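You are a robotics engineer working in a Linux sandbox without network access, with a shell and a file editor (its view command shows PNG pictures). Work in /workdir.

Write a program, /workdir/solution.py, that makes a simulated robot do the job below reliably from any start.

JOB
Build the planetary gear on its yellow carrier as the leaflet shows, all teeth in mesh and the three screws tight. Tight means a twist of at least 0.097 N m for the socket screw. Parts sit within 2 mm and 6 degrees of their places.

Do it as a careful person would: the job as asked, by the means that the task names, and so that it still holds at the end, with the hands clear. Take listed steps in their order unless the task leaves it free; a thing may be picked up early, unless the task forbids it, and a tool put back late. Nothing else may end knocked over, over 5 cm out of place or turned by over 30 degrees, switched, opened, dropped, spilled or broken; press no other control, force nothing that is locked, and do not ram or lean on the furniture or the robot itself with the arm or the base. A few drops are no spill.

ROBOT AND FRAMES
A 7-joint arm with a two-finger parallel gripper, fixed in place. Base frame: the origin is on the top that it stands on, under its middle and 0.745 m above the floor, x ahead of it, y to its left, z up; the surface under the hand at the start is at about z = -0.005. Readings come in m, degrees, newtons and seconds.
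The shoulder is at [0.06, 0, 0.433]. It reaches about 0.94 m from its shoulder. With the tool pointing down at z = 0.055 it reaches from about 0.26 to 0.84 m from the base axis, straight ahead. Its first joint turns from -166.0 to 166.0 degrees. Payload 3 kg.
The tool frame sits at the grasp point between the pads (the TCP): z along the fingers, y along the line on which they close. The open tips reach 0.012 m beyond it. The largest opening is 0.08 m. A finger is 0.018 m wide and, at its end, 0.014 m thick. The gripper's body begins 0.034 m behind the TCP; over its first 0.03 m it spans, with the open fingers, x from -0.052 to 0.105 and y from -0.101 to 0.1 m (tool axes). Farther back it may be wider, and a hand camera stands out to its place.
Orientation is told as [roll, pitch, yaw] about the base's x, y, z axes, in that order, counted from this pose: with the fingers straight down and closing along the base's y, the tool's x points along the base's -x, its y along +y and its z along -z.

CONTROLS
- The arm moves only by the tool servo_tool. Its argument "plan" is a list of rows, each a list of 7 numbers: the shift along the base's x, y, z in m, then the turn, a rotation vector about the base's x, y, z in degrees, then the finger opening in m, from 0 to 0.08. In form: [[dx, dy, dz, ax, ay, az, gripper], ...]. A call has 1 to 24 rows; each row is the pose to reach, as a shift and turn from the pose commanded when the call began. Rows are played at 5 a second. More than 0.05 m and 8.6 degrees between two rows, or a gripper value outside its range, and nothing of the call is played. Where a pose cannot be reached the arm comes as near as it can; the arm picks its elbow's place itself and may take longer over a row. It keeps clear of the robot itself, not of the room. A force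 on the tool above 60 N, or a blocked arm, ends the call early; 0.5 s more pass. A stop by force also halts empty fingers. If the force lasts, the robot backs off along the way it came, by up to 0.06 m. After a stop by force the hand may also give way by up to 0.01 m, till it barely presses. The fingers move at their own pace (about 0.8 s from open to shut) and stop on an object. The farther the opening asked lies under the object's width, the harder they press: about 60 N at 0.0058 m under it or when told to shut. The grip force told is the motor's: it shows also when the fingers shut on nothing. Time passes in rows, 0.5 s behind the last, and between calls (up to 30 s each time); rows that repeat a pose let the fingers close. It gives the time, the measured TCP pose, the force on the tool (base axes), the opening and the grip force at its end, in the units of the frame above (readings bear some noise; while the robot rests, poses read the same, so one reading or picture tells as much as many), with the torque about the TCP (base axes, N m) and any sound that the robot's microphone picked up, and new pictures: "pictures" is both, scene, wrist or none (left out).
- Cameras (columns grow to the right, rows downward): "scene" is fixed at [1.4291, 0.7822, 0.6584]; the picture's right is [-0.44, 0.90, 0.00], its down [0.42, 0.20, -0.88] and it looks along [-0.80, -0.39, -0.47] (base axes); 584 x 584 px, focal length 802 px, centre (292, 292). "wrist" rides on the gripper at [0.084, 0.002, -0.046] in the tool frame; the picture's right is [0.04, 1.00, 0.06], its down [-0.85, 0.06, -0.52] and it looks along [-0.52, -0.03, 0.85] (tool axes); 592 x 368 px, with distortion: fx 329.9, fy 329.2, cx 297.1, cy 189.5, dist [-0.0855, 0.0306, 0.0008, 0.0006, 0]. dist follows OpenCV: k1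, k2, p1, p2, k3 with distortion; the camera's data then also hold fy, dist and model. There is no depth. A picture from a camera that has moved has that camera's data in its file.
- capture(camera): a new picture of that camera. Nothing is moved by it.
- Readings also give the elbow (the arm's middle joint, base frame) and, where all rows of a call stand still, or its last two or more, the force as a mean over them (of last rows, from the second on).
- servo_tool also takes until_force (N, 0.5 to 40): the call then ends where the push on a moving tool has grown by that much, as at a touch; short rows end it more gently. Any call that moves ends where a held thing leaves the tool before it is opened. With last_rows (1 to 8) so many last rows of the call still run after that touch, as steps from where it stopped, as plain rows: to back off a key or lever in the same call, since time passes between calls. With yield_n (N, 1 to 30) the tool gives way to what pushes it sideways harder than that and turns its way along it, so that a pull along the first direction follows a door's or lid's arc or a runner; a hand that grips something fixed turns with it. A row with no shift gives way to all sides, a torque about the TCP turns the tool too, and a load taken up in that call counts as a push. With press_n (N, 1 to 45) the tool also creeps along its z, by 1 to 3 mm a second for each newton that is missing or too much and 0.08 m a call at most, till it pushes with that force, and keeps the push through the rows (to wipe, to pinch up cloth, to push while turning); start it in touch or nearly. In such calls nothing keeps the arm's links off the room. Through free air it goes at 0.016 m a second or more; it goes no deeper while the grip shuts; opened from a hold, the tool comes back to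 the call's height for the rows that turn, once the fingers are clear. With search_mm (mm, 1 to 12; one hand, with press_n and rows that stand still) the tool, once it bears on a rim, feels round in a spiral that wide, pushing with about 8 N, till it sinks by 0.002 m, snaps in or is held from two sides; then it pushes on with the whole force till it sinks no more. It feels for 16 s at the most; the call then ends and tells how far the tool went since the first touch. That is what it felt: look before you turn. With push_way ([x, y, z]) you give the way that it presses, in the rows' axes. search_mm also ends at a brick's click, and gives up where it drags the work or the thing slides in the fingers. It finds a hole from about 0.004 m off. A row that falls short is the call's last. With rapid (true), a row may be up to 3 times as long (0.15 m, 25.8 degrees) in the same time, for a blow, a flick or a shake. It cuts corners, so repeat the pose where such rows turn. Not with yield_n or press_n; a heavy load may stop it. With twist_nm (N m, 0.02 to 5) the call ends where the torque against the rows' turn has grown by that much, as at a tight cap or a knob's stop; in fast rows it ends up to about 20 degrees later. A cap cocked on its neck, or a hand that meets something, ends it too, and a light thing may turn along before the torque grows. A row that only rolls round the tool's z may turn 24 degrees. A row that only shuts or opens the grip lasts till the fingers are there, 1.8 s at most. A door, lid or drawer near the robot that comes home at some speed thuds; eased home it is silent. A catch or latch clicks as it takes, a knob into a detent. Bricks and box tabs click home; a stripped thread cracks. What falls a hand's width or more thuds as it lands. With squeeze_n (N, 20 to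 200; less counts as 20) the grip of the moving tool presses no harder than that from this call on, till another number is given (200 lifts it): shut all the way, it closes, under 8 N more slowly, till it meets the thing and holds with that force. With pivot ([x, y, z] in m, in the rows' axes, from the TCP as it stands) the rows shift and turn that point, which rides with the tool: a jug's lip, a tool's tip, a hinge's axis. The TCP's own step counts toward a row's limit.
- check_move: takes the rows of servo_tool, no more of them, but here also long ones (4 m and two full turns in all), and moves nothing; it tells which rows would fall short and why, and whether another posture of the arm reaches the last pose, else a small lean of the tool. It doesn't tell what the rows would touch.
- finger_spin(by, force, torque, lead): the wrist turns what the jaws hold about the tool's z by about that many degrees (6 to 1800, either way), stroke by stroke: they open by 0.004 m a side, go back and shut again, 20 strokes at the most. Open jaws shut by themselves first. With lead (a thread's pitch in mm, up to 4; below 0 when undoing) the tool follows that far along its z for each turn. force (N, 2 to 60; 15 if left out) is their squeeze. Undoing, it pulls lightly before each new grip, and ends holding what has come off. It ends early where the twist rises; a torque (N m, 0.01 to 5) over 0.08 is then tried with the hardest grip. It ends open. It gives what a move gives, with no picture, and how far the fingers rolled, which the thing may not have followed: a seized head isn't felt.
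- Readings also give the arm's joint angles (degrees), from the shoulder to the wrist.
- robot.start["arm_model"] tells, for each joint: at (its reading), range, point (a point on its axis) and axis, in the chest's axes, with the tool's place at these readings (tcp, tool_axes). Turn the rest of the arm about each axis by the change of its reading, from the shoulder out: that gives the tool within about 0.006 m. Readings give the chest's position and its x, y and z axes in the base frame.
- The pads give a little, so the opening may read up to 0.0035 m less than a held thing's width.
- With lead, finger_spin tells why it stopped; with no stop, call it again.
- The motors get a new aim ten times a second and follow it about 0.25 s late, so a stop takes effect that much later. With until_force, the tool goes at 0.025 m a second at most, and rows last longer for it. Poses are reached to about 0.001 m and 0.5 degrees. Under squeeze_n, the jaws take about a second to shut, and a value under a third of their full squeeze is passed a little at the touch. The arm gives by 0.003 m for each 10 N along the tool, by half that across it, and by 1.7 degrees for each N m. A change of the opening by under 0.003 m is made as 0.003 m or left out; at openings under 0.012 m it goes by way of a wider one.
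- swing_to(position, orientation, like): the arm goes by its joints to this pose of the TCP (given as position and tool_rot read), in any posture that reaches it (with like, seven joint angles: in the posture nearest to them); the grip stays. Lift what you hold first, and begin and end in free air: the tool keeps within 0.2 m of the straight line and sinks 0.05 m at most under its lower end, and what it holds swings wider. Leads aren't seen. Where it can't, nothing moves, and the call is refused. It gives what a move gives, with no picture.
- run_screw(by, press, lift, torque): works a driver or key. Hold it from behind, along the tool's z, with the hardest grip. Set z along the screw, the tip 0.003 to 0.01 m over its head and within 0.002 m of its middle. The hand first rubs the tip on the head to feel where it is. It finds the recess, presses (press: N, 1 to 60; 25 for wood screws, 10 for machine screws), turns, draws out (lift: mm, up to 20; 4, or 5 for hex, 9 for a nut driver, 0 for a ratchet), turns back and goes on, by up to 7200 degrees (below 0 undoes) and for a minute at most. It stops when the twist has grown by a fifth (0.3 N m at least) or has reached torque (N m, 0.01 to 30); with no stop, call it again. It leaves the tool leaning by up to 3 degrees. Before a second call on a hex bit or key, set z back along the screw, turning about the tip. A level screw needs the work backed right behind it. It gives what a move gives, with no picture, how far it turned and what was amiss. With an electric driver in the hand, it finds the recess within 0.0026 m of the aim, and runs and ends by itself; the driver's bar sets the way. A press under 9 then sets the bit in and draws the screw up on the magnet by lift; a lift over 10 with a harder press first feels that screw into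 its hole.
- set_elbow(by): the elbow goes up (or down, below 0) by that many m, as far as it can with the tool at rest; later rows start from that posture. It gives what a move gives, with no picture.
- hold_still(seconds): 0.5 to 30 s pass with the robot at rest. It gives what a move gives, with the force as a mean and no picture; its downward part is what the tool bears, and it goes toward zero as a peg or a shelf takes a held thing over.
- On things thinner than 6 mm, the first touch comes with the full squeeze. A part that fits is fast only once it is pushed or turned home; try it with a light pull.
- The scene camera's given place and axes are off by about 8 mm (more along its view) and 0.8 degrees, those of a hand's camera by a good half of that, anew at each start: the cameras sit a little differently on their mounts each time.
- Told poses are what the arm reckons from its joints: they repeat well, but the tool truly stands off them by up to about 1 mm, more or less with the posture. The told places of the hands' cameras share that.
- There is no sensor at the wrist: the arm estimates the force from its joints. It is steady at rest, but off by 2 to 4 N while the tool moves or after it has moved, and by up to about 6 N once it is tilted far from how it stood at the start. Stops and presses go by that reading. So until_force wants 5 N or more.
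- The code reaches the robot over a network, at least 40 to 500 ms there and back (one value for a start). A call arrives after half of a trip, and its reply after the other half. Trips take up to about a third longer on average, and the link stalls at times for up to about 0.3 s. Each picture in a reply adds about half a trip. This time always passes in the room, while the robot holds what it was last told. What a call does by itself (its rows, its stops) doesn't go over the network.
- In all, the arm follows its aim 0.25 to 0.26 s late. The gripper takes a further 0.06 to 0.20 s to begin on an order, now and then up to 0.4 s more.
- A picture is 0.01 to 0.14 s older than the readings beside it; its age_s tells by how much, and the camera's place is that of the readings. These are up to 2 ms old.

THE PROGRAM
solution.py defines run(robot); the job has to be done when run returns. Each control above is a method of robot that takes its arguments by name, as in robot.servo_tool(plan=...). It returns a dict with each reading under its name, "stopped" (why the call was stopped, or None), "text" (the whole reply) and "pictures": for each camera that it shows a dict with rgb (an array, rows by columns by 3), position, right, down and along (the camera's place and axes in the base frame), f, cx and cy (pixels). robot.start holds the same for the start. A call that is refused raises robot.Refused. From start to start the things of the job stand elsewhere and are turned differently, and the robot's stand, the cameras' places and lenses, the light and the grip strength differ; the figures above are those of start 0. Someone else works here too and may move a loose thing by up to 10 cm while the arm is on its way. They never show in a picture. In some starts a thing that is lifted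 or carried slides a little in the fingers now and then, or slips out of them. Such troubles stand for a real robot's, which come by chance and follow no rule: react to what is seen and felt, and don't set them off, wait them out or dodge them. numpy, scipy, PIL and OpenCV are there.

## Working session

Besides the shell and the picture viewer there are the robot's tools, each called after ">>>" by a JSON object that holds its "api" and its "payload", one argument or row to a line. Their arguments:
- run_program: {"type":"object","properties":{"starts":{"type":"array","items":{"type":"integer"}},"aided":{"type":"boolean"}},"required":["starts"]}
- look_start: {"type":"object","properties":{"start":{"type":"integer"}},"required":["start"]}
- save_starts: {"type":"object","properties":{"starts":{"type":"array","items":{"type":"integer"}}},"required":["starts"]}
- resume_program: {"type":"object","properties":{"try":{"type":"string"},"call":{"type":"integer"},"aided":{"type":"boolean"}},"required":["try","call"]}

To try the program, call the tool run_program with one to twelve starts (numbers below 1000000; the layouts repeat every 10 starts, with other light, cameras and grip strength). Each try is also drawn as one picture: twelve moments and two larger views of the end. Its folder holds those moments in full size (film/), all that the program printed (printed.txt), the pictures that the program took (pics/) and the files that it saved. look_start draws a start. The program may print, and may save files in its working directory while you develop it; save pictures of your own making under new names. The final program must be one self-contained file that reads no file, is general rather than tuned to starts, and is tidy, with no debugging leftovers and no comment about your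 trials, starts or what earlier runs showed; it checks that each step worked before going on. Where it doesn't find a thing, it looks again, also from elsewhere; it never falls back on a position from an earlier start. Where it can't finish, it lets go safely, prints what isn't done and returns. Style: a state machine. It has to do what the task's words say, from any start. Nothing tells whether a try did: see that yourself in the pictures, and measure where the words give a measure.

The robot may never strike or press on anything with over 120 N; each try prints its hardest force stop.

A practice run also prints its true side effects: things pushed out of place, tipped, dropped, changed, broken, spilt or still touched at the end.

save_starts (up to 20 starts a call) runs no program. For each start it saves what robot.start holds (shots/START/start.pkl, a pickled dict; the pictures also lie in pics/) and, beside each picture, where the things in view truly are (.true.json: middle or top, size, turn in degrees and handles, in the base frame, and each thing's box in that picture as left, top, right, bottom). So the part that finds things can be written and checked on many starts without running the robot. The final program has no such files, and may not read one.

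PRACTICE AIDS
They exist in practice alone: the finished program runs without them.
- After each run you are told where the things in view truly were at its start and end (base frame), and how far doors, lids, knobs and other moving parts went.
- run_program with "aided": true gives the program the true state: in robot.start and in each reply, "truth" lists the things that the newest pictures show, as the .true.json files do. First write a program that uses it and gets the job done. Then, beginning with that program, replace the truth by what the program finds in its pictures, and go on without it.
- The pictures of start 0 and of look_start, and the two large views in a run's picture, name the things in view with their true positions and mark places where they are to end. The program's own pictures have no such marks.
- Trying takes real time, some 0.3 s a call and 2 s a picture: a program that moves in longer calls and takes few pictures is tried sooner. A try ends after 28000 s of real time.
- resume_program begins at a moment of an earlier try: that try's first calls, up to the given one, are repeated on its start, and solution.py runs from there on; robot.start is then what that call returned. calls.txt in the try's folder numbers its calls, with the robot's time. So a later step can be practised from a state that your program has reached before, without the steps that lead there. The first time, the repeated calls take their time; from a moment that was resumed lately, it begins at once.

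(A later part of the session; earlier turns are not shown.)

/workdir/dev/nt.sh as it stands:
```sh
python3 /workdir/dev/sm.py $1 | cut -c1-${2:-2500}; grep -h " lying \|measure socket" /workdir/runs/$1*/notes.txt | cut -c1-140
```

>>> {"api": "run_program", "payload": {
  "starts": [90,91,92,93,94,95,96,97,98,99]
}}

```text
start 90: the program ran to its end; ended at 1766 s after 998 calls; force stops 0; side effects: none; picture: runs/059_start90/film.png
truly, at the start (base frame, m): thrust washer middle [0.55, 0.44, 0.015], turned 29.0 degrees; thrust washer middle [0.554, 0.387, 0.015], turned -168.0 degrees; thrust washer middle [0.56, 0.334, 0.015], turned 165.0 degrees; needle bearing middle [0.615, 0.455, 0.014], turned 150.0 degrees; needle bearing middle [0.617, 0.409, 0.014], turned 81.0 degrees; needle bearing middle [0.624, 0.326, 0.014], turned -177.0 degrees; planet gear middle [0.661, 0.455, 0.014], turned -62.0 degrees; planet gear middle [0.68, 0.4, 0.014], turned -21.0 degrees; planet gear middle [0.667, 0.339, 0.014], turned 128.0 degrees; spacer collar middle [0.736, 0.46, 0.017], turned -174.0 degrees; spacer collar middle [0.742, 0.407, 0.017], turned -89.0 degrees; spacer collar middle [0.747, 0.353, 0.017], turned 156.0 degrees; thrust button middle [0.577, 0.197, -0.001], turned -170.0 degrees; sun gear middle [0.663, 0.203, 0.028], turned 165.0 degrees; ring gear middle [0.216, 0.34, 0.008], turned -161.0 degrees; keeper plate middle [0.225, 0.187, 0.007], turned -178.0 degrees
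truly, at the end (base frame, m): planet gear middle [0.45, 0.223, 0.031], turned -70.0 degrees; planet gear middle [0.403, 0.262, 0.031], turned -72.0 degrees; planet gear middle [0.46, 0.284, 0.031], turned 121.0 degrees; spacer collar middle [0.402, 0.262, 0.046], turned 123.0 degrees; spacer collar middle [0.46, 0.284, 0.046], turned 34.0 degrees; spacer collar middle [0.45, 0.222, 0.046], turned 152.0 degrees; sun gear middle [0.437, 0.256, 0.053], turned 171.0 degrees; ring gear middle [0.438, 0.256, 0.029], turned -177.0 degrees; keeper plate middle [0.44, 0.248, 0.062], turned -160.0 degrees; socket screw middle [0.45, 0.223, 0.055], turned -108.0 degrees; socket screw middle [0.46, 0.284, 0.055], turned 166.0 degrees; socket screw middle [0.402, 0.262, 0.055], turned -98.0 degrees; planet carrier middle [0.437, 0.256, 0.025], turned -160.0 degrees; leaflet middle [0.445, -0.02, 0.121], turned 159.0 degrees; gear parts board middle [0.649, 0.397, 0.005], turned -174.0 degrees; hex key middle [0.037, 0.293, 0.061], turned -159.0 degrees

start 91: the program ran to its end; ended at 1823 s after 971 calls; force stops 0; side effects: none; picture: runs/059_start91/film.png
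truly, at the start (base frame, m): thrust washer middle [0.051, -0.421, 0.017], turned 143.0 degrees; thrust washer middle [0.092, -0.377, 0.017], turned 112.0 degrees; thrust washer middle [0.134, -0.335, 0.017], turned -43.0 degrees; needle bearing middle [0.015, -0.362, 0.016], turned -164.0 degrees; needle bearing middle [0.036, -0.321, 0.016], turned 141.0 degrees; needle bearing middle [0.075, -0.297, 0.016], turned 110.0 degrees; planet gear middle [-0.025, -0.342, 0.016], turned -81.0 degrees; planet gear middle [0.003, -0.29, 0.016], turned 54.0 degrees; planet gear middle [0.052, -0.25, 0.016], turned -155.0 degrees; spacer collar middle [-0.085, -0.289, 0.019], turned -44.0 degrees; spacer collar middle [-0.043, -0.246, 0.019], turned -169.0 degrees; spacer collar middle [-0.001, -0.203, 0.019], turned -44.0 degrees; thrust button middle [0.242, -0.279, 0.0], turned -68.0 degrees; sun gear middle [0.153, -0.153, 0.028], turned 4.0 degrees; ring gear middle [0.378, -0.633, 0.008], turned -56.0 degrees; keeper plate middle [0.435, -0.439, 0.007], turned -46.0 degrees
truly, at the end (base frame, m): planet gear middle [0.283, -0.415, 0.031], turned -101.0 degrees; planet gear middle [0.224, -0.427, 0.031], turned 66.0 degrees; planet gear middle [0.264, -0.471, 0.031], turned -151.0 degrees; spacer collar middle [0.284, -0.414, 0.046], turned -50.0 degrees; spacer collar middle [0.225, -0.427, 0.046], turned 179.0 degrees; spacer collar middle [0.265, -0.472, 0.046], turned -44.0 degrees; sun gear middle [0.257, -0.437, 0.053], turned 11.0 degrees; ring gear middle [0.257, -0.438, 0.029], turned 29.0 degrees; keeper plate middle [0.264, -0.432, 0.062], turned -48.0 degrees; socket screw middle [0.265, -0.471, 0.054], turned -151.0 degrees; socket screw middle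 [0.284, -0.414, 0.054], turned -40.0 degrees; socket screw middle [0.225, -0.427, 0.054], turned 13.0 degrees; planet carrier middle [0.258, -0.437, 0.025], turned -48.0 degrees; hex key middle [0.538, -0.608, 0.06], turned -30.0 degrees; gear parts board middle [0.025, -0.312, 0.007], turned -44.0 degrees; leaflet middle [0.54, -0.265, 0.137], turned -48.0 degrees

start 92: the program ran to its end; ended at 1739 s after 999 calls; force stops 0; side effects: none; picture: runs/059_start92/film.png
truly, at the start (base frame, m): thrust washer middle [0.429, 0.231, 0.01], turned 89.0 degrees; thrust washer middle [0.371, 0.233, 0.01], turned -104.0 degrees; thrust washer middle [0.313, 0.233, 0.01], turned 67.0 degrees; needle bearing middle [0.422, 0.153, 0.01], turned -175.0 degrees; needle bearing middle [0.39, 0.176, 0.01], turned 172.0 degrees; needle bearing middle [0.305, 0.166, 0.01], turned 38.0 degrees; planet gear middle [0.436, 0.105, 0.01], turned -90.0 degrees; planet gear middle [0.368, 0.109, 0.01], turned -102.0 degrees; planet gear middle [0.31, 0.111, 0.01], turned -135.0 degrees; spacer collar middle [0.423, 0.046, 0.012], turned 88.0 degrees; spacer collar middle [0.366, 0.048, 0.012], turned 150.0 degrees; spacer collar middle [0.309, 0.05, 0.012], turned -11.0 degrees; thrust button middle [0.232, 0.253, -0.005], turned 111.0 degrees; sun gear middle [0.207, 0.13, 0.023], turned 44.0 degrees; ring gear middle [0.399, 0.577, 0.003], turned 93.0 degrees; keeper plate middle [0.225, 0.595, 0.002], turned 68.0 degrees
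truly, at the end (base frame, m): thrust washer middle [0.336, 0.42, 0.014], turned 87.0 degrees; thrust washer middle [0.308, 0.474, 0.014], turned -128.0 degrees; planet gear middle [0.336, 0.419, 0.026], turned -81.0 degrees; planet gear middle [0.309, 0.473, 0.026], turned -107.0 degrees; planet gear middle [0.276, 0.422, 0.026], turned -58.0 degrees; spacer collar middle [0.336, 0.419, 0.041], turned 68.0 degrees; spacer collar middle [0.308, 0.473, 0.041], turned 134.0 degrees; spacer collar middle [0.275, 0.422, 0.041], turned 27.0 degrees; sun gear middle [0.306, 0.438, 0.048], turned 58.0 degrees; ring gear middle [0.307, 0.439, 0.024], turned 74.0 degrees; keeper plate middle [0.299, 0.434, 0.057], turned 118.0 degrees; socket screw middle [0.336, 0.419, 0.049], turned 166.0 degrees; socket screw middle [0.275, 0.422, 0.049], turned -148.0 degrees; socket screw middle [0.308, 0.473, 0.049], turned -142.0 degrees; planet carrier middle [0.306, 0.438, 0.02], turned 118.0 degrees; leaflet middle [0.012, 0.504, 0.116], turned 97.0 degrees

start 93: the program ran to its end; ended at 1903 s after 1008 calls; force stops 0; side effects: none; picture: runs/059_start93/film.png
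truly, at the start (base frame, m): thrust washer middle [0.36, -0.05, 0.017], turned -4.0 degrees; thrust washer middle [0.368, 0.003, 0.017], turned -12.0 degrees; thrust washer middle [0.375, 0.057, 0.017], turned 1.0 degrees; needle bearing middle [0.291, -0.022, 0.015], turned 55.0 degrees; needle bearing middle [0.292, 0.023, 0.015], turned -69.0 degrees; needle bearing middle [0.3, 0.067, 0.015], turned 163.0 degrees; planet gear middle [0.231, -0.032, 0.015], turned -164.0 degrees; planet gear middle [0.239, 0.022, 0.015], turned 3.0 degrees; planet gear middle [0.261, 0.082, 0.015], turned -157.0 degrees; spacer collar middle [0.166, -0.023, 0.018], turned -8.0 degrees; spacer collar middle [0.174, 0.031, 0.018], turned -64.0 degrees; spacer collar middle [0.181, 0.084, 0.018], turned -8.0 degrees; thrust button middle [0.347, 0.152, 0.0], turned 32.0 degrees; sun gear middle [0.235, 0.204, 0.025], turned -5.0 degrees; ring gear middle [0.715, 0.057, 0.007], turned 6.0 degrees; keeper plate middle [0.716, 0.2, 0.006], turned -9.0 degrees
truly, at the end (base frame, m): planet gear middle [0.494, 0.067, 0.028], turned -171.0 degrees; planet gear middle [0.535, 0.103, 0.028], turned 25.0 degrees; planet gear middle [0.545, 0.049, 0.028], turned -146.0 degrees; spacer collar middle [0.535, 0.103, 0.041], turned 33.0 degrees; spacer collar middle [0.493, 0.067, 0.041], turned 162.0 degrees; spacer collar middle [0.545, 0.049, 0.041], turned -34.0 degrees; sun gear middle [0.525, 0.073, 0.047], turned -49.0 degrees; ring gear middle [0.524, 0.073, 0.026], turned 32.0 degrees; keeper plate middle [0.527, 0.081, 0.055], turned -20.0 degrees; socket screw middle [0.545, 0.049, 0.049], turned -27.0 degrees; socket screw middle [0.535, 0.103, 0.049], turned 33.0 degrees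; socket screw middle [0.493, 0.068, 0.049], turned -54.0 degrees; planet carrier middle [0.524, 0.073, 0.022], turned -20.0 degrees; gear parts board middle [0.271, 0.017, 0.007], turned -8.0 degrees; leaflet middle [0.379, 0.406, 0.135], turned 20.0 degrees; hex key middle [0.887, 0.225, 0.054], turned 1.0 degrees

start 94: the simulator could not run this start; take another

start 95: the program ran to its end; ended at 2694 s after 1233 calls; force stops 0; side effects: none; picture: runs/059_start95/film.png
truly, at the start (base frame, m): thrust washer middle [0.397, -0.219, 0.013], turned -9.0 degrees; thrust washer middle [0.398, -0.16, 0.013], turned -166.0 degrees; thrust washer middle [0.399, -0.1, 0.013], turned 174.0 degrees; needle bearing middle [0.35, -0.21, 0.012], turned -30.0 degrees; needle bearing middle [0.338, -0.173, 0.012], turned -38.0 degrees; needle bearing middle [0.333, -0.126, 0.012], turned 160.0 degrees; planet gear middle [0.269, -0.229, 0.012], turned -52.0 degrees; planet gear middle [0.287, -0.151, 0.012], turned -112.0 degrees; planet gear middle [0.275, -0.09, 0.012], turned -83.0 degrees; spacer collar middle [0.2, -0.216, 0.015], turned -1.0 degrees; spacer collar middle [0.201, -0.157, 0.015], turned 168.0 degrees; spacer collar middle [0.201, -0.097, 0.015], turned -174.0 degrees; thrust button middle [0.351, -0.029, -0.002], turned 12.0 degrees; sun gear middle [0.239, -0.004, 0.024], turned -13.0 degrees; ring gear middle [0.744, -0.183, 0.006], turned -8.0 degrees; keeper plate middle [0.739, -0.014, 0.005], turned -36.0 degrees
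truly, at the end (base frame, m): planet gear middle [0.602, -0.072, 0.027], turned -85.0 degrees; planet gear middle [0.549, -0.055, 0.027], turned -106.0 degrees; planet gear middle [0.561, -0.11, 0.027], turned -156.0 degrees; spacer collar middle [0.602, -0.071, 0.04], turned 48.0 degrees; spacer collar middle [0.549, -0.055, 0.04], turned -177.0 degrees; spacer collar middle [0.561, -0.109, 0.04], turned 167.0 degrees; sun gear middle [0.57, -0.078, 0.047], turned -18.0 degrees; ring gear middle [0.571, -0.079, 0.025], turned 8.0 degrees; keeper plate middle [0.578, -0.077, 0.055], turned -77.0 degrees; socket screw middle [0.602, -0.071, 0.049], turned -175.0 degrees; socket screw middle [0.548, -0.055, 0.049], turned -34.0 degrees; socket screw middle [0.561, -0.11, 0.049], turned 34.0 degrees; planet carrier middle [0.57, -0.079, 0.021], turned 43.0 degrees; gear parts board middle [0.3, -0.158, 0.004], turned -1.0 degrees; leaflet middle [0.433, 0.197, 0.122], turned 14.0 degrees; hex key middle [0.902, -0.001, 0.054], turned -13.0 degrees

start 96: the program ran to its end; ended at 2203 s after 1104 calls; force stops 0; side effects: none; picture: runs/059_start96/film.png
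truly, at the start (base frame, m): thrust washer middle [0.411, -0.13, 0.014], turned -149.0 degrees; thrust washer middle [0.37, -0.082, 0.014], turned 47.0 degrees; thrust washer middle [0.329, -0.035, 0.014], turned -156.0 degrees; needle bearing middle [0.379, -0.173, 0.012], turned -171.0 degrees; needle bearing middle [0.335, -0.142, 0.012], turned -140.0 degrees; needle bearing middle [0.271, -0.057, 0.012], turned -137.0 degrees; planet gear middle [0.32, -0.218, 0.012], turned -59.0 degrees; planet gear middle [0.27, -0.163, 0.012], turned 165.0 degrees; planet gear middle [0.235, -0.108, 0.012], turned -11.0 degrees; spacer collar middle [0.272, -0.252, 0.016], turned 41.0 degrees; spacer collar middle [0.231, -0.204, 0.016], turned 80.0 degrees; spacer collar middle [0.19, -0.157, 0.016], turned 41.0 degrees; thrust button middle [0.283, 0.06, -0.002], turned 36.0 degrees; sun gear middle [0.428, -0.032, 0.023], turned 40.0 degrees; ring gear middle [0.722, 0.158, 0.005], turned 18.0 degrees; keeper plate middle [0.558, 0.316, 0.004], turned 45.0 degrees
truly, at the end (base frame, m): planet gear middle [0.568, 0.115, 0.026], turned -41.0 degrees; planet gear middle [0.529, 0.154, 0.026], turned 152.0 degrees; planet gear middle [0.514, 0.102, 0.026], turned 9.0 degrees; spacer collar middle [0.567, 0.115, 0.039], turned 20.0 degrees; spacer collar middle [0.529, 0.155, 0.039], turned 58.0 degrees; spacer collar middle [0.514, 0.101, 0.039], turned 38.0 degrees; sun gear middle [0.537, 0.124, 0.046], turned 44.0 degrees; ring gear middle [0.537, 0.124, 0.024], turned 40.0 degrees; keeper plate middle [0.535, 0.131, 0.054], turned 14.0 degrees; socket screw middle [0.568, 0.115, 0.047], turned -163.0 degrees; socket screw middle [0.529, 0.155, 0.047], turned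 71.0 degrees; socket screw middle [0.514, 0.102, 0.047], turned -175.0 degrees; planet carrier middle [0.537, 0.124, 0.02], turned 14.0 degrees; leaflet middle [0.367, 0.39, 0.131], turned 44.0 degrees; hex key middle [0.712, 0.402, 0.052], turned 49.0 degrees; gear parts board middle [0.301, -0.143, 0.004], turned 41.0 degrees

start 97: the program ran to its end; ended at 1675 s after 885 calls; force stops 0; side effects: none; picture: runs/059_start97/film.png
truly, at the start (base frame, m): thrust washer middle [0.536, 0.384, 0.013], turned -21.0 degrees; thrust washer middle [0.543, 0.322, 0.013], turned -3.0 degrees; thrust washer middle [0.551, 0.261, 0.013], turned -155.0 degrees; needle bearing middle [0.596, 0.372, 0.012], turned 162.0 degrees; needle bearing middle [0.603, 0.341, 0.012], turned -102.0 degrees; needle bearing middle [0.6, 0.282, 0.012], turned -35.0 degrees; planet gear middle [0.659, 0.399, 0.012], turned -38.0 degrees; planet gear middle [0.667, 0.338, 0.012], turned -55.0 degrees; planet gear middle [0.657, 0.265, 0.012], turned 85.0 degrees; spacer collar middle [0.721, 0.407, 0.015], turned -173.0 degrees; spacer collar middle [0.729, 0.345, 0.015], turned -173.0 degrees; spacer collar middle [0.736, 0.284, 0.015], turned -173.0 degrees; thrust button middle [0.507, 0.174, -0.003], turned -161.0 degrees; sun gear middle [0.643, 0.175, 0.025], turned 175.0 degrees; ring gear middle [0.158, 0.294, 0.005], turned 149.0 degrees; keeper plate middle [0.181, 0.149, 0.004], turned -165.0 degrees
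truly, at the end (base frame, m): planet gear middle [0.356, 0.294, 0.028], turned -73.0 degrees; planet gear middle [0.296, 0.298, 0.028], turned -119.0 degrees; planet gear middle [0.323, 0.244, 0.028], turned 74.0 degrees; spacer collar middle [0.296, 0.298, 0.043], turned 153.0 degrees; spacer collar middle [0.323, 0.244, 0.043], turned 165.0 degrees; spacer collar middle [0.356, 0.294, 0.043], turned 153.0 degrees; sun gear middle [0.324, 0.279, 0.05], turned 148.0 degrees; ring gear middle [0.325, 0.278, 0.026], turned 107.0 degrees; keeper plate middle [0.324, 0.27, 0.059], turned 177.0 degrees; socket screw middle [0.323, 0.244, 0.051], turned -122.0 degrees; socket screw middle [0.356, 0.294, 0.051], turned 128.0 degrees; socket screw middle [0.296, 0.298, 0.051], turned 113.0 degrees; planet carrier middle [0.325, 0.279, 0.022], turned 177.0 degrees; hex key middle [0.008, 0.244, 0.057], turned -175.0 degrees; key block middle [0.003, 0.306, 0.019], turned -175.0 degrees; leaflet middle [0.444, -0.051, 0.129], turned 175.0 degrees

start 98: the program ran to its end; ended at 2122 s after 1054 calls; force stops 0; side effects: none; picture: runs/059_start98/film.png
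truly, at the start (base frame, m): thrust washer middle [0.485, -0.094, 0.01], turned 48.0 degrees; thrust washer middle [0.436, -0.063, 0.01], turned 45.0 degrees; thrust washer middle [0.386, -0.031, 0.01], turned 57.0 degrees; needle bearing middle [0.457, -0.158, 0.01], turned 86.0 degrees; needle bearing middle [0.395, -0.108, 0.01], turned 130.0 degrees; needle bearing middle [0.34, -0.073, 0.01], turned -56.0 degrees; planet gear middle [0.422, -0.192, 0.01], turned -141.0 degrees; planet gear middle [0.371, -0.152, 0.01], turned -101.0 degrees; planet gear middle [0.329, -0.119, 0.01], turned 103.0 degrees; spacer collar middle [0.392, -0.241, 0.012], turned 58.0 degrees; spacer collar middle [0.342, -0.209, 0.012], turned -15.0 degrees; spacer collar middle [0.292, -0.178, 0.012], turned 58.0 degrees; thrust button middle [0.293, 0.041, -0.004], turned 55.0 degrees; sun gear middle [0.248, 0.112, 0.022], turned 17.0 degrees; ring gear middle [0.638, 0.198, 0.003], turned 49.0 degrees; keeper plate middle [0.414, 0.253, 0.002], turned 52.0 degrees
truly, at the end (base frame, m): planet gear middle [0.506, 0.11, 0.025], turned -125.0 degrees; planet gear middle [0.451, 0.121, 0.025], turned -124.0 degrees; planet gear middle [0.472, 0.067, 0.025], turned 78.0 degrees; spacer collar middle [0.507, 0.11, 0.038], turned 20.0 degrees; spacer collar middle [0.451, 0.12, 0.038], turned -24.0 degrees; spacer collar middle [0.471, 0.067, 0.038], turned 41.0 degrees; sun gear middle [0.475, 0.1, 0.045], turned 16.0 degrees; ring gear middle [0.475, 0.1, 0.023], turned -3.0 degrees; keeper plate middle [0.47, 0.105, 0.053], turned 50.0 degrees; socket screw middle [0.451, 0.12, 0.046], turned 120.0 degrees; socket screw middle [0.507, 0.111, 0.046], turned 13.0 degrees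; socket screw middle [0.471, 0.067, 0.046], turned -145.0 degrees; planet carrier middle [0.476, 0.099, 0.019], turned 50.0 degrees; gear parts board middle [0.389, -0.136, 0.001], turned 57.0 degrees; leaflet middle [0.289, 0.395, 0.123], turned 54.0 degrees; hex key middle [0.617, 0.472, 0.052], turned 62.0 degrees

start 99: the program ran to its end; ended at 1748 s after 971 calls; force stops 0; side effects: none; picture: runs/059_start99/film.png
truly, at the start (base frame, m): thrust washer middle [0.391, 0.188, 0.019], turned 53.0 degrees; thrust washer middle [0.347, 0.226, 0.019], turned -128.0 degrees; thrust washer middle [0.304, 0.263, 0.019], turned -113.0 degrees; needle bearing middle [0.358, 0.126, 0.017], turned -151.0 degrees; needle bearing middle [0.314, 0.18, 0.017], turned 115.0 degrees; needle bearing middle [0.263, 0.19, 0.017], turned -139.0 degrees; planet gear middle [0.319, 0.1, 0.017], turned 149.0 degrees; planet gear middle [0.264, 0.127, 0.017], turned 11.0 degrees; planet gear middle [0.22, 0.164, 0.017], turned 36.0 degrees; spacer collar middle [0.266, 0.04, 0.021], turned 50.0 degrees; spacer collar middle [0.222, 0.077, 0.021], turned 50.0 degrees; spacer collar middle [0.178, 0.114, 0.021], turned 50.0 degrees; thrust button middle [0.191, 0.317, 0.001], turned 28.0 degrees; sun gear middle [0.124, 0.286, 0.027], turned 24.0 degrees; ring gear middle [0.627, 0.433, 0.009], turned 57.0 degrees; keeper plate middle [0.481, 0.575, 0.008], turned 74.0 degrees
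truly, at the end (base frame, m): planet gear middle [0.452, 0.375, 0.03], turned 135.0 degrees; planet gear middle [0.427, 0.423, 0.03], turned 17.0 degrees; planet gear middle [0.398, 0.377, 0.03], turned 40.0 degrees; spacer collar middle [0.453, 0.374, 0.043], turned 18.0 degrees; spacer collar middle [0.428, 0.424, 0.043], turned 101.0 degrees; spacer collar middle [0.398, 0.378, 0.043], turned -133.0 degrees; sun gear middle [0.426, 0.392, 0.049], turned 26.0 degrees; ring gear middle [0.426, 0.391, 0.028], turned 84.0 degrees; keeper plate middle [0.427, 0.4, 0.057], turned -3.0 degrees; socket screw middle [0.453, 0.374, 0.051], turned -149.0 degrees; socket screw middle [0.428, 0.423, 0.051], turned 146.0 degrees; socket screw middle [0.398, 0.377, 0.051], turned 167.0 degrees; planet carrier middle [0.426, 0.392, 0.024], turned -3.0 degrees; gear parts board middle [0.285, 0.151, 0.009], turned 50.0 degrees; leaflet middle [0.157, 0.574, 0.129], turned 38.0 degrees; hex key middle [0.594, 0.635, 0.056], turned 54.0 degrees
```

```bash
cd /workdir && bash dev/nt.sh 059 2>&1 | head -80; python3 dev/sm.py 059 2>&1 | tail -40; ls runs/059_start94 2>/dev/null; cat build.sh
```

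```text
## 059_start90 
[283]bearing2 i33.4 i0.7 seat0.7 | [869]screw2 swing p-12 i0.8 k0.4 p6.5 p0.4 t15x2:0.0
## 059_start91 
[149]washer1 i36.7 i0.8 seat0.4 | [459]ring0 p44 sync1.5 i8.8 seat0.2,0.4,0.3 | [642]screw0 swing p38 i0.4 k0.5 p5.9 p0.3 t14x2:0.5 | [769]screw1 z-2.6,a1.0,s0.7 p44 i-1.2 k0.4 p5.9 p0.2 t11x0:0.5
## 059_start92 
[77]button0 i1.3 swing seat0.4 | [304]bearing2 i-0.3 pushed(1.4,3.0,0.7) sync3.7 seat0.7 | [340]planet0 car(2.1,3.5,-0.1) i-0.5 seat0.4 | [445]sun0 swing p24 i-0.2 seat-0.1 | [777]screw1 swing p44 i-0.4 k0.2 p5.6 p0.4 t15x2:-0.5
## 059_start93 
[218]bearing0 p6 i19.4 i19.3 i19.2 i18.5 i17.3 pushed(1.9,0.4,-2.0) seat0.6 | [430]sun0 p-12 !449 go {'out of reach, approached as far as the arm can': 'row 15 (row 15: joint 5, 6 at its end (1 is !!449 a pose is out of reach i-0.9 seat0.2 | [663]screw0 swing p32 i1.0 k0.4 p5.5 p0.3 t14x0:0.0 | [893]screw2 p50 swing i0.5 k0.4 p5.7 p0.2 t12x0:-0.5
## 059_start95 
[112]washer0 i34.4 i1.0 seat0.2 | [252]bearing1 !!263 the needle bearing is not in the fingers | [312]bearing1 p12 !!322 the hand met something at the needle bearing sync1.3 | [371]bearing1 !!381 the hand met something at the needle bearing | [464]bearing2 i2.4 i2.3 i0.3 seat1.8 | [638]ring0 p38 !651 go stopped in row 5: the held thing left the tool; the commanded pose is {} !!651 a move ended early (stopped in row 5: the held thing left the tool; the commanded pose is now the meas | [691]ring0 p50 i6.1 car(2.7,0.3,1.2) seat0.5,0.6,0.6 | [770]collar1 p-12 i9.7 i8.5 i7.4 i6.3 i0.5 sync1.5 seat0.7 | [810]collar2 swing p44 i2.4 i2.4 i2.4 i2.5 i2.5 pushed(0.3,-0.6,-0.3) seat0.6 | [872]keeper0 i3.9 i2.1 i2.0 i1.9 car(-0.7,-0.0,-3.8) seat0.5 | [1013]screw1 z-2.6,a1.0,s0.8 p38 i0.7 k0.7 p6.3 p0.6 t18x0:0.0
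## 059_start96 
[179]washer2 i33.9 i0.8 seat0.3 | [317]planet0 !!329 the planet gear is not in the fingers | [626]collar2 swing swing p-12 i0.4 seat0.5 | [830]screw1 z-5.7,a1.0,s0.3 !!837 the socket screw is not where it was | [864]screw1 swing p12 i1.4 k0.4 p5.8 p0.7 t20x2:0.0
## 059_start97 
[209]bearing0 i31.6 i-0.7 seat0.1
## 059_start98 
[72]button0 p-6 i2.1 swing seat0.8 | [231]bearing0 !244 go stopped in row 5: the held thing left the tool; the commanded pose is {} !!244 a move ended early (stopped in row 5: the held thing left the tool; the commanded pose is now the meas | [501]sun0 p-12 !508 go {'out of reach, approached as far as the arm can': "row 2 (row 2: the arm would meet the robot' !!508 a pose is out of reach
## 059_start99 
[180]washer2 i32.3 i1.0 seat0.3 | [217]bearing0 i20.6 i19.9 i19.4 i18.4 i17.0 pushed(0.5,0.7,-1.5) seat-0.0 | [291]bearing2 i30.5 i1.3 seat-0.0 | [542]collar1 z2.7,a1.0,s0.8 p32 i1.6 seat0.6 | [746]screw1 swing p50 swing swing swing i-1.2 k0.1 p5.0 p0.2 t12x0:0.0
657 measure socket screw [-0.011 0.4175 0.026 ] moved [-0.8733 0.0611 -1.588] alike 1.0 support 0.78 0.0 1.0
763 measure socket screw [0.0024 0.3838 0.0268] moved [-1.254 -1.102 -0.8522] alike 1.0 support 0.82 0.0 1.0
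893 measure socket screw [0.0151 0.3502 0.0269] moved [-1.043 -0.9659 -0.7022] alike 0.76 support 0.93 0.0 1.0
667 measure socket screw [ 0.4907 -0.69 0.0273] moved [ 0.4613 -0.8776 -1.043] alike 1.0 support 0.83 0.0 1.0
775 measure socket screw [ 0.5085 -0.6597 0.0258] moved [ 0.7782 -0.5556 -2.571] alike 1.0 support 0.74 0.0 1.0
870 measure socket screw [ 0.4733 -0.7203 0.0268] moved [-0.6196 -1.137 -1.536] alike 1.0 support 0.81 0.0 1.0
690 measure socket screw [0.4269 0.7512 0.0226] moved [-0.6665 1.134 -0.2439] alike 1.0 support 0.94 0.0 1.0
800 measure socket screw [0.3565 0.7583 0.0219] moved [ 0.1369 0.7962 -0.9403] alike 1.0 support 0.83 0.0 1.0
909 measure socket screw [0.3918 0.7549 0.0221] moved [ 0.4929 1.059 -0.7555] alike 1.0 support 0.85 0.0 1.0
688 measure socket screw [0.8888 0.1072 0.0247] moved [ 0.9578 0.412 -1.268] alike 1.0 support 0.81 0.0 1.0
790 measure socket screw [0.8884 0.139 0.0242] moved [ 0.5711 -0.2443 -1.732] alike 1.0 support 0.79 0.0 1.0
899 measure socket screw [0.888 0.171 0.0244] moved [ 1.389 0.4319 -1.548] alike 1.0 support 0.82 0.0 1.0
915 measure socket screw [ 0.8753 -0.1186 0.0232] moved [ 0.1515 0.1534 -1.62] alike 1.0 support 1.0 0.0 1.0
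1019 measure socket screw [ 0.8827 -0.0868 0.0222] moved [ 1.314 0.7616 -2.594] alike 1.0 support 0.85 0.0 1.0
1130 measure socket screw [ 0.8898 -0.0551 0.0226] moved [ 0.9829 -0.0075 -2.224] alike 1.0 support 0.67 0.0 1.0
726 measure socket screw [0.8014 0.3237 0.0227] moved [ 0.3963 -0.9417 -1.321] alike 1.0 support 0.83 0.0 1.0
837 measure socket screw [0.7527 0.3664 0.0183] moved [ 0.5156 0.5364 -5.678] alike 1.0 support 0.32 0.0 1.0
885 measure socket screw [0.7782 0.3449 0.023 ] moved [ 1.623 -1.367 -0.9894] alike 1.0 support 0.79 0.0 1.0
1003 measure socket screw [0.7533 0.3656 0.0229] moved [ 1.766 -0.6068 -1.135] alike 1.0 support 0.94 0.0 1.0
640 measure socket screw [-0.0032 0.3737 0.0236] moved [-0.5215 -0.6507 -1.638] alike 1.0 support 0.93 0.0 1.0
724 measure socket screw [-0.0003 0.3388 0.024 ] moved [-0.1735 -0.5259 -1.237] alike 1.0 support 0.88 0.0 1.0
798 measure socket screw [0.0034 0.304 0.0234] moved [ 1.038 -1.597 -1.813] alike 0.89 support 0.85 0.0 1.0
770 measure socket screw [0.696 0.4306 0.0221] moved [-0.0243 -0.0876 -0.5891] alike 1.0 support 0.86 0.0 1.0
866 measure socket screw [0.7252 0.4151 0.0216] moved [ 0.4989 -0.5922 -1.088 ] alike 1.0 support 0.85 0.0 1.0
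958 measure socket screw [0.6674 0.4461 0.0209] moved [ 0.215 0.4167 -1.749] alike 1.0 support 1.0 0.0 1.0
653 measure socket screw [0.6891 0.5649 0.0268] moved [ 0.7711 -0.8065 -0.9482] alike 1.0 support 0.97 0.0 1.0
769 measure socket screw [0.6635 0.5838 0.0255] moved [ 0.1288 -0.6283 -2.291] alike 1.0 support 0.79 0.0 1.0
878 measure socket screw [0.6377 0.6024 0.026 ] moved [ 0.6276 -0.7789 -1.781] alike 1.0 support 0.75 0.0 1.0
## 059_start90 
[283]bearing2 i33.4 i0.7 seat0.7 | [869]screw2 swing p-12 i0.8 k0.4 p6.5 p0.4 t15x2:0.0
## 059_start91 
[149]washer1 i36.7 i0.8 seat0.4 | [459]ring0 p44 sync1.5 i8.8 seat0.2,0.4,0.3 | [642]screw0 swing p38 i0.4 k0.5 p5.9 p0.3 t14x2:0.5 | [769]screw1 z-2.6,a1.0,s0.7 p44 i-1.2 k0.4 p5.9 p0.2 t11x0:0.5
## 059_start92 
[77]button0 i1.3 swing seat0.4 | [304]bearing2 i-0.3 pushed(1.4,3.0,0.7) sync3.7 seat0.7 | [340]planet0 car(2.1,3.5,-0.1) i-0.5 seat0.4 | [445]sun0 swing p24 i-0.2 seat-0.1 | [777]screw1 swing p44 i-0.4 k0.2 p5.6 p0.4 t15x2:-0.5
## 059_start93 
[218]bearing0 p6 i19.4 i19.3 i19.2 i18.5 i17.3 pushed(1.9,0.4,-2.0) seat0.6 | [430]sun0 p-12 !449 go {'out of reach, approached as far as the arm can': 'row 15 (row 15: joint 5, 6 at its end (1 is !!449 a pose is out of reach i-0.9 seat0.2 | [663]screw0 swing p32 i1.0 k0.4 p5.5 p0.3 t14x0:0.0 | [893]screw2 p50 swing i0.5 k0.4 p5.7 p0.2 t12x0:-0.5
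## 059_start95 
[112]washer0 i34.4 i1.0 seat0.2 | [252]bearing1 !!263 the needle bearing is not in the fingers | [312]bearing1 p12 !!322 the hand met something at the needle bearing sync1.3 | [371]bearing1 !!381 the hand met something at the needle bearing | [464]bearing2 i2.4 i2.3 i0.3 seat1.8 | [638]ring0 p38 !651 go stopped in row 5: the held thing left the tool; the commanded pose is {} !!651 a move ended early (stopped in row 5: the held thing left the tool; the commanded pose is now the meas | [691]ring0 p50 i6.1 car(2.7,0.3,1.2) seat0.5,0.6,0.6 | [770]collar1 p-12 i9.7 i8.5 i7.4 i6.3 i0.5 sync1.5 seat0.7 | [810]collar2 swing p44 i2.4 i2.4 i2.4 i2.5 i2.5 pushed(0.3,-0.6,-0.3) seat0.6 | [872]keeper0 i3.9 i2.1 i2.0 i1.9 car(-0.7,-0.0,-3.8) seat0.5 | [1013]screw1 z-2.6,a1.0,s0.8 p38 i0.7 k0.7 p6.3 p0.6 t18x0:0.0
## 059_start96 
[179]washer2 i33.9 i0.8 seat0.3 | [317]planet0 !!329 the planet gear is not in the fingers | [626]collar2 swing swing p-12 i0.4 seat0.5 | [830]screw1 z-5.7,a1.0,s0.3 !!837 the socket screw is not where it was | [864]screw1 swing p12 i1.4 k0.4 p5.8 p0.7 t20x2:0.0
## 059_start97 
[209]bearing0 i31.6 i-0.7 seat0.1
## 059_start98 
[72]button0 p-6 i2.1 swing seat0.8 | [231]bearing0 !244 go stopped in row 5: the held thing left the tool; the commanded pose is {} !!244 a move ended early (stopped in row 5: the held thing left the tool; the commanded pose is now the meas | [501]sun0 p-12 !508 go {'out of reach, approached as far as the arm can': "row 2 (row 2: the arm would meet the robot' !!508 a pose is out of reach
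## 059_start99 
[180]washer2 i32.3 i1.0 seat0.3 | [217]bearing0 i20.6 i19.9 i19.4 i18.4 i17.0 pushed(0.5,0.7,-1.5) seat-0.0 | [291]bearing2 i30.5 i1.3 seat-0.0 | [542]collar1 z2.7,a1.0,s0.8 p32 i1.6 seat0.6 | [746]screw1 swing p50 swing swing swing i-1.2 k0.1 p5.0 p0.2 t12x0:0.0
#!/bin/bash
# build.sh dev [extra files] | final
cd /workdir
if [ "$1" = final ]; then cat src/*.py | grep -v '^ *NOTE(\|^ *TRUE(' > solution.py
else shift; cat src/*.py "$@" dev/spy.py > solution.py; fi
python3 -c "import ast;ast.parse(open('solution.py').read())"; wc -l solution.py
```

```bash
cd /workdir && cp -r src dev/src_v5 && ./build.sh final && awk 'length>120{print FILENAME": "FNR}' solution.py | head; grep -n "NOTE\|TRUE\|truth\|open(\|imwrite\|\.save(" solution.py | head; grep -n "#" solution.py | wc -l; grep -n -i "start [0-9]\|trial\|earlier run\|tried\|debug" solution.py | head; cat > dev/unused.py <<'EOF'
import ast,sys
src=open('solution.py').read(); t=ast.parse(src)
names=[n.id for n in ast.walk(t) if isinstance(n,ast.Name) and isinstance(n.ctx,ast.Load)]+[n.attr for n in ast.walk(t) if isinstance(n,ast.Attribute) and isinstance(n.ctx,ast.Load)]
strs=[n.value for n in ast.walk(t) if isinstance(n,ast.Constant) and isinstance(n.value,str)]
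S=set(names)
for n in ast.walk(t):
    if isinstance(n,(ast.FunctionDef,ast.ClassDef)) and n.name not in S and not n.name.startswith('__') and n.name not in strs: print('unused def',n.name,n.lineno)
for n in t.body:
    if isinstance(n,ast.Assign):
        for m in ast.walk(n):
            if isinstance(m,ast.Name) and isinstance(m.ctx,ast.Store) and m.id not in S: print('unused const',m.id,m.lineno)
    if isinstance(n,(ast.Import,ast.ImportFrom)):
        for a in n.names:
            if (a.asname or a.name) not in S: print('unused import',a.name)
for f in ast.walk(t):
    if isinstance(f,ast.FunctionDef):
        L={n.id for n in ast.walk(f) if isinstance(n,ast.Name) and isinstance(n.ctx,ast.Load)}
        for n in ast.walk(f):
            if isinstance(n,ast.Name) and isinstance(n.ctx,ast.Store) and n.id not in L and n.id!='_': print('unused local',f.name,n.id,n.lineno)
        for a in f.args.args:
            if a.arg not in L and a.arg!='self': print('unused arg',f.name,a.arg,f.lineno)
A={n.attr for n in ast.walk(t) if isinstance(n,ast.Attribute) and isinstance(n.ctx,ast.Load)}
for n in ast.walk(t):
    if isinstance(n,ast.Attribute) and isinstance(n.ctx,ast.Store) and n.attr not in A: print('unused attr',n.attr,n.lineno)
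EOF
python3 dev/unused.py
```

```text
1890 solution.py
1630:    def lay_in_the_open(self):
54
unused def run 1880
unused local take_stock score 1331
```

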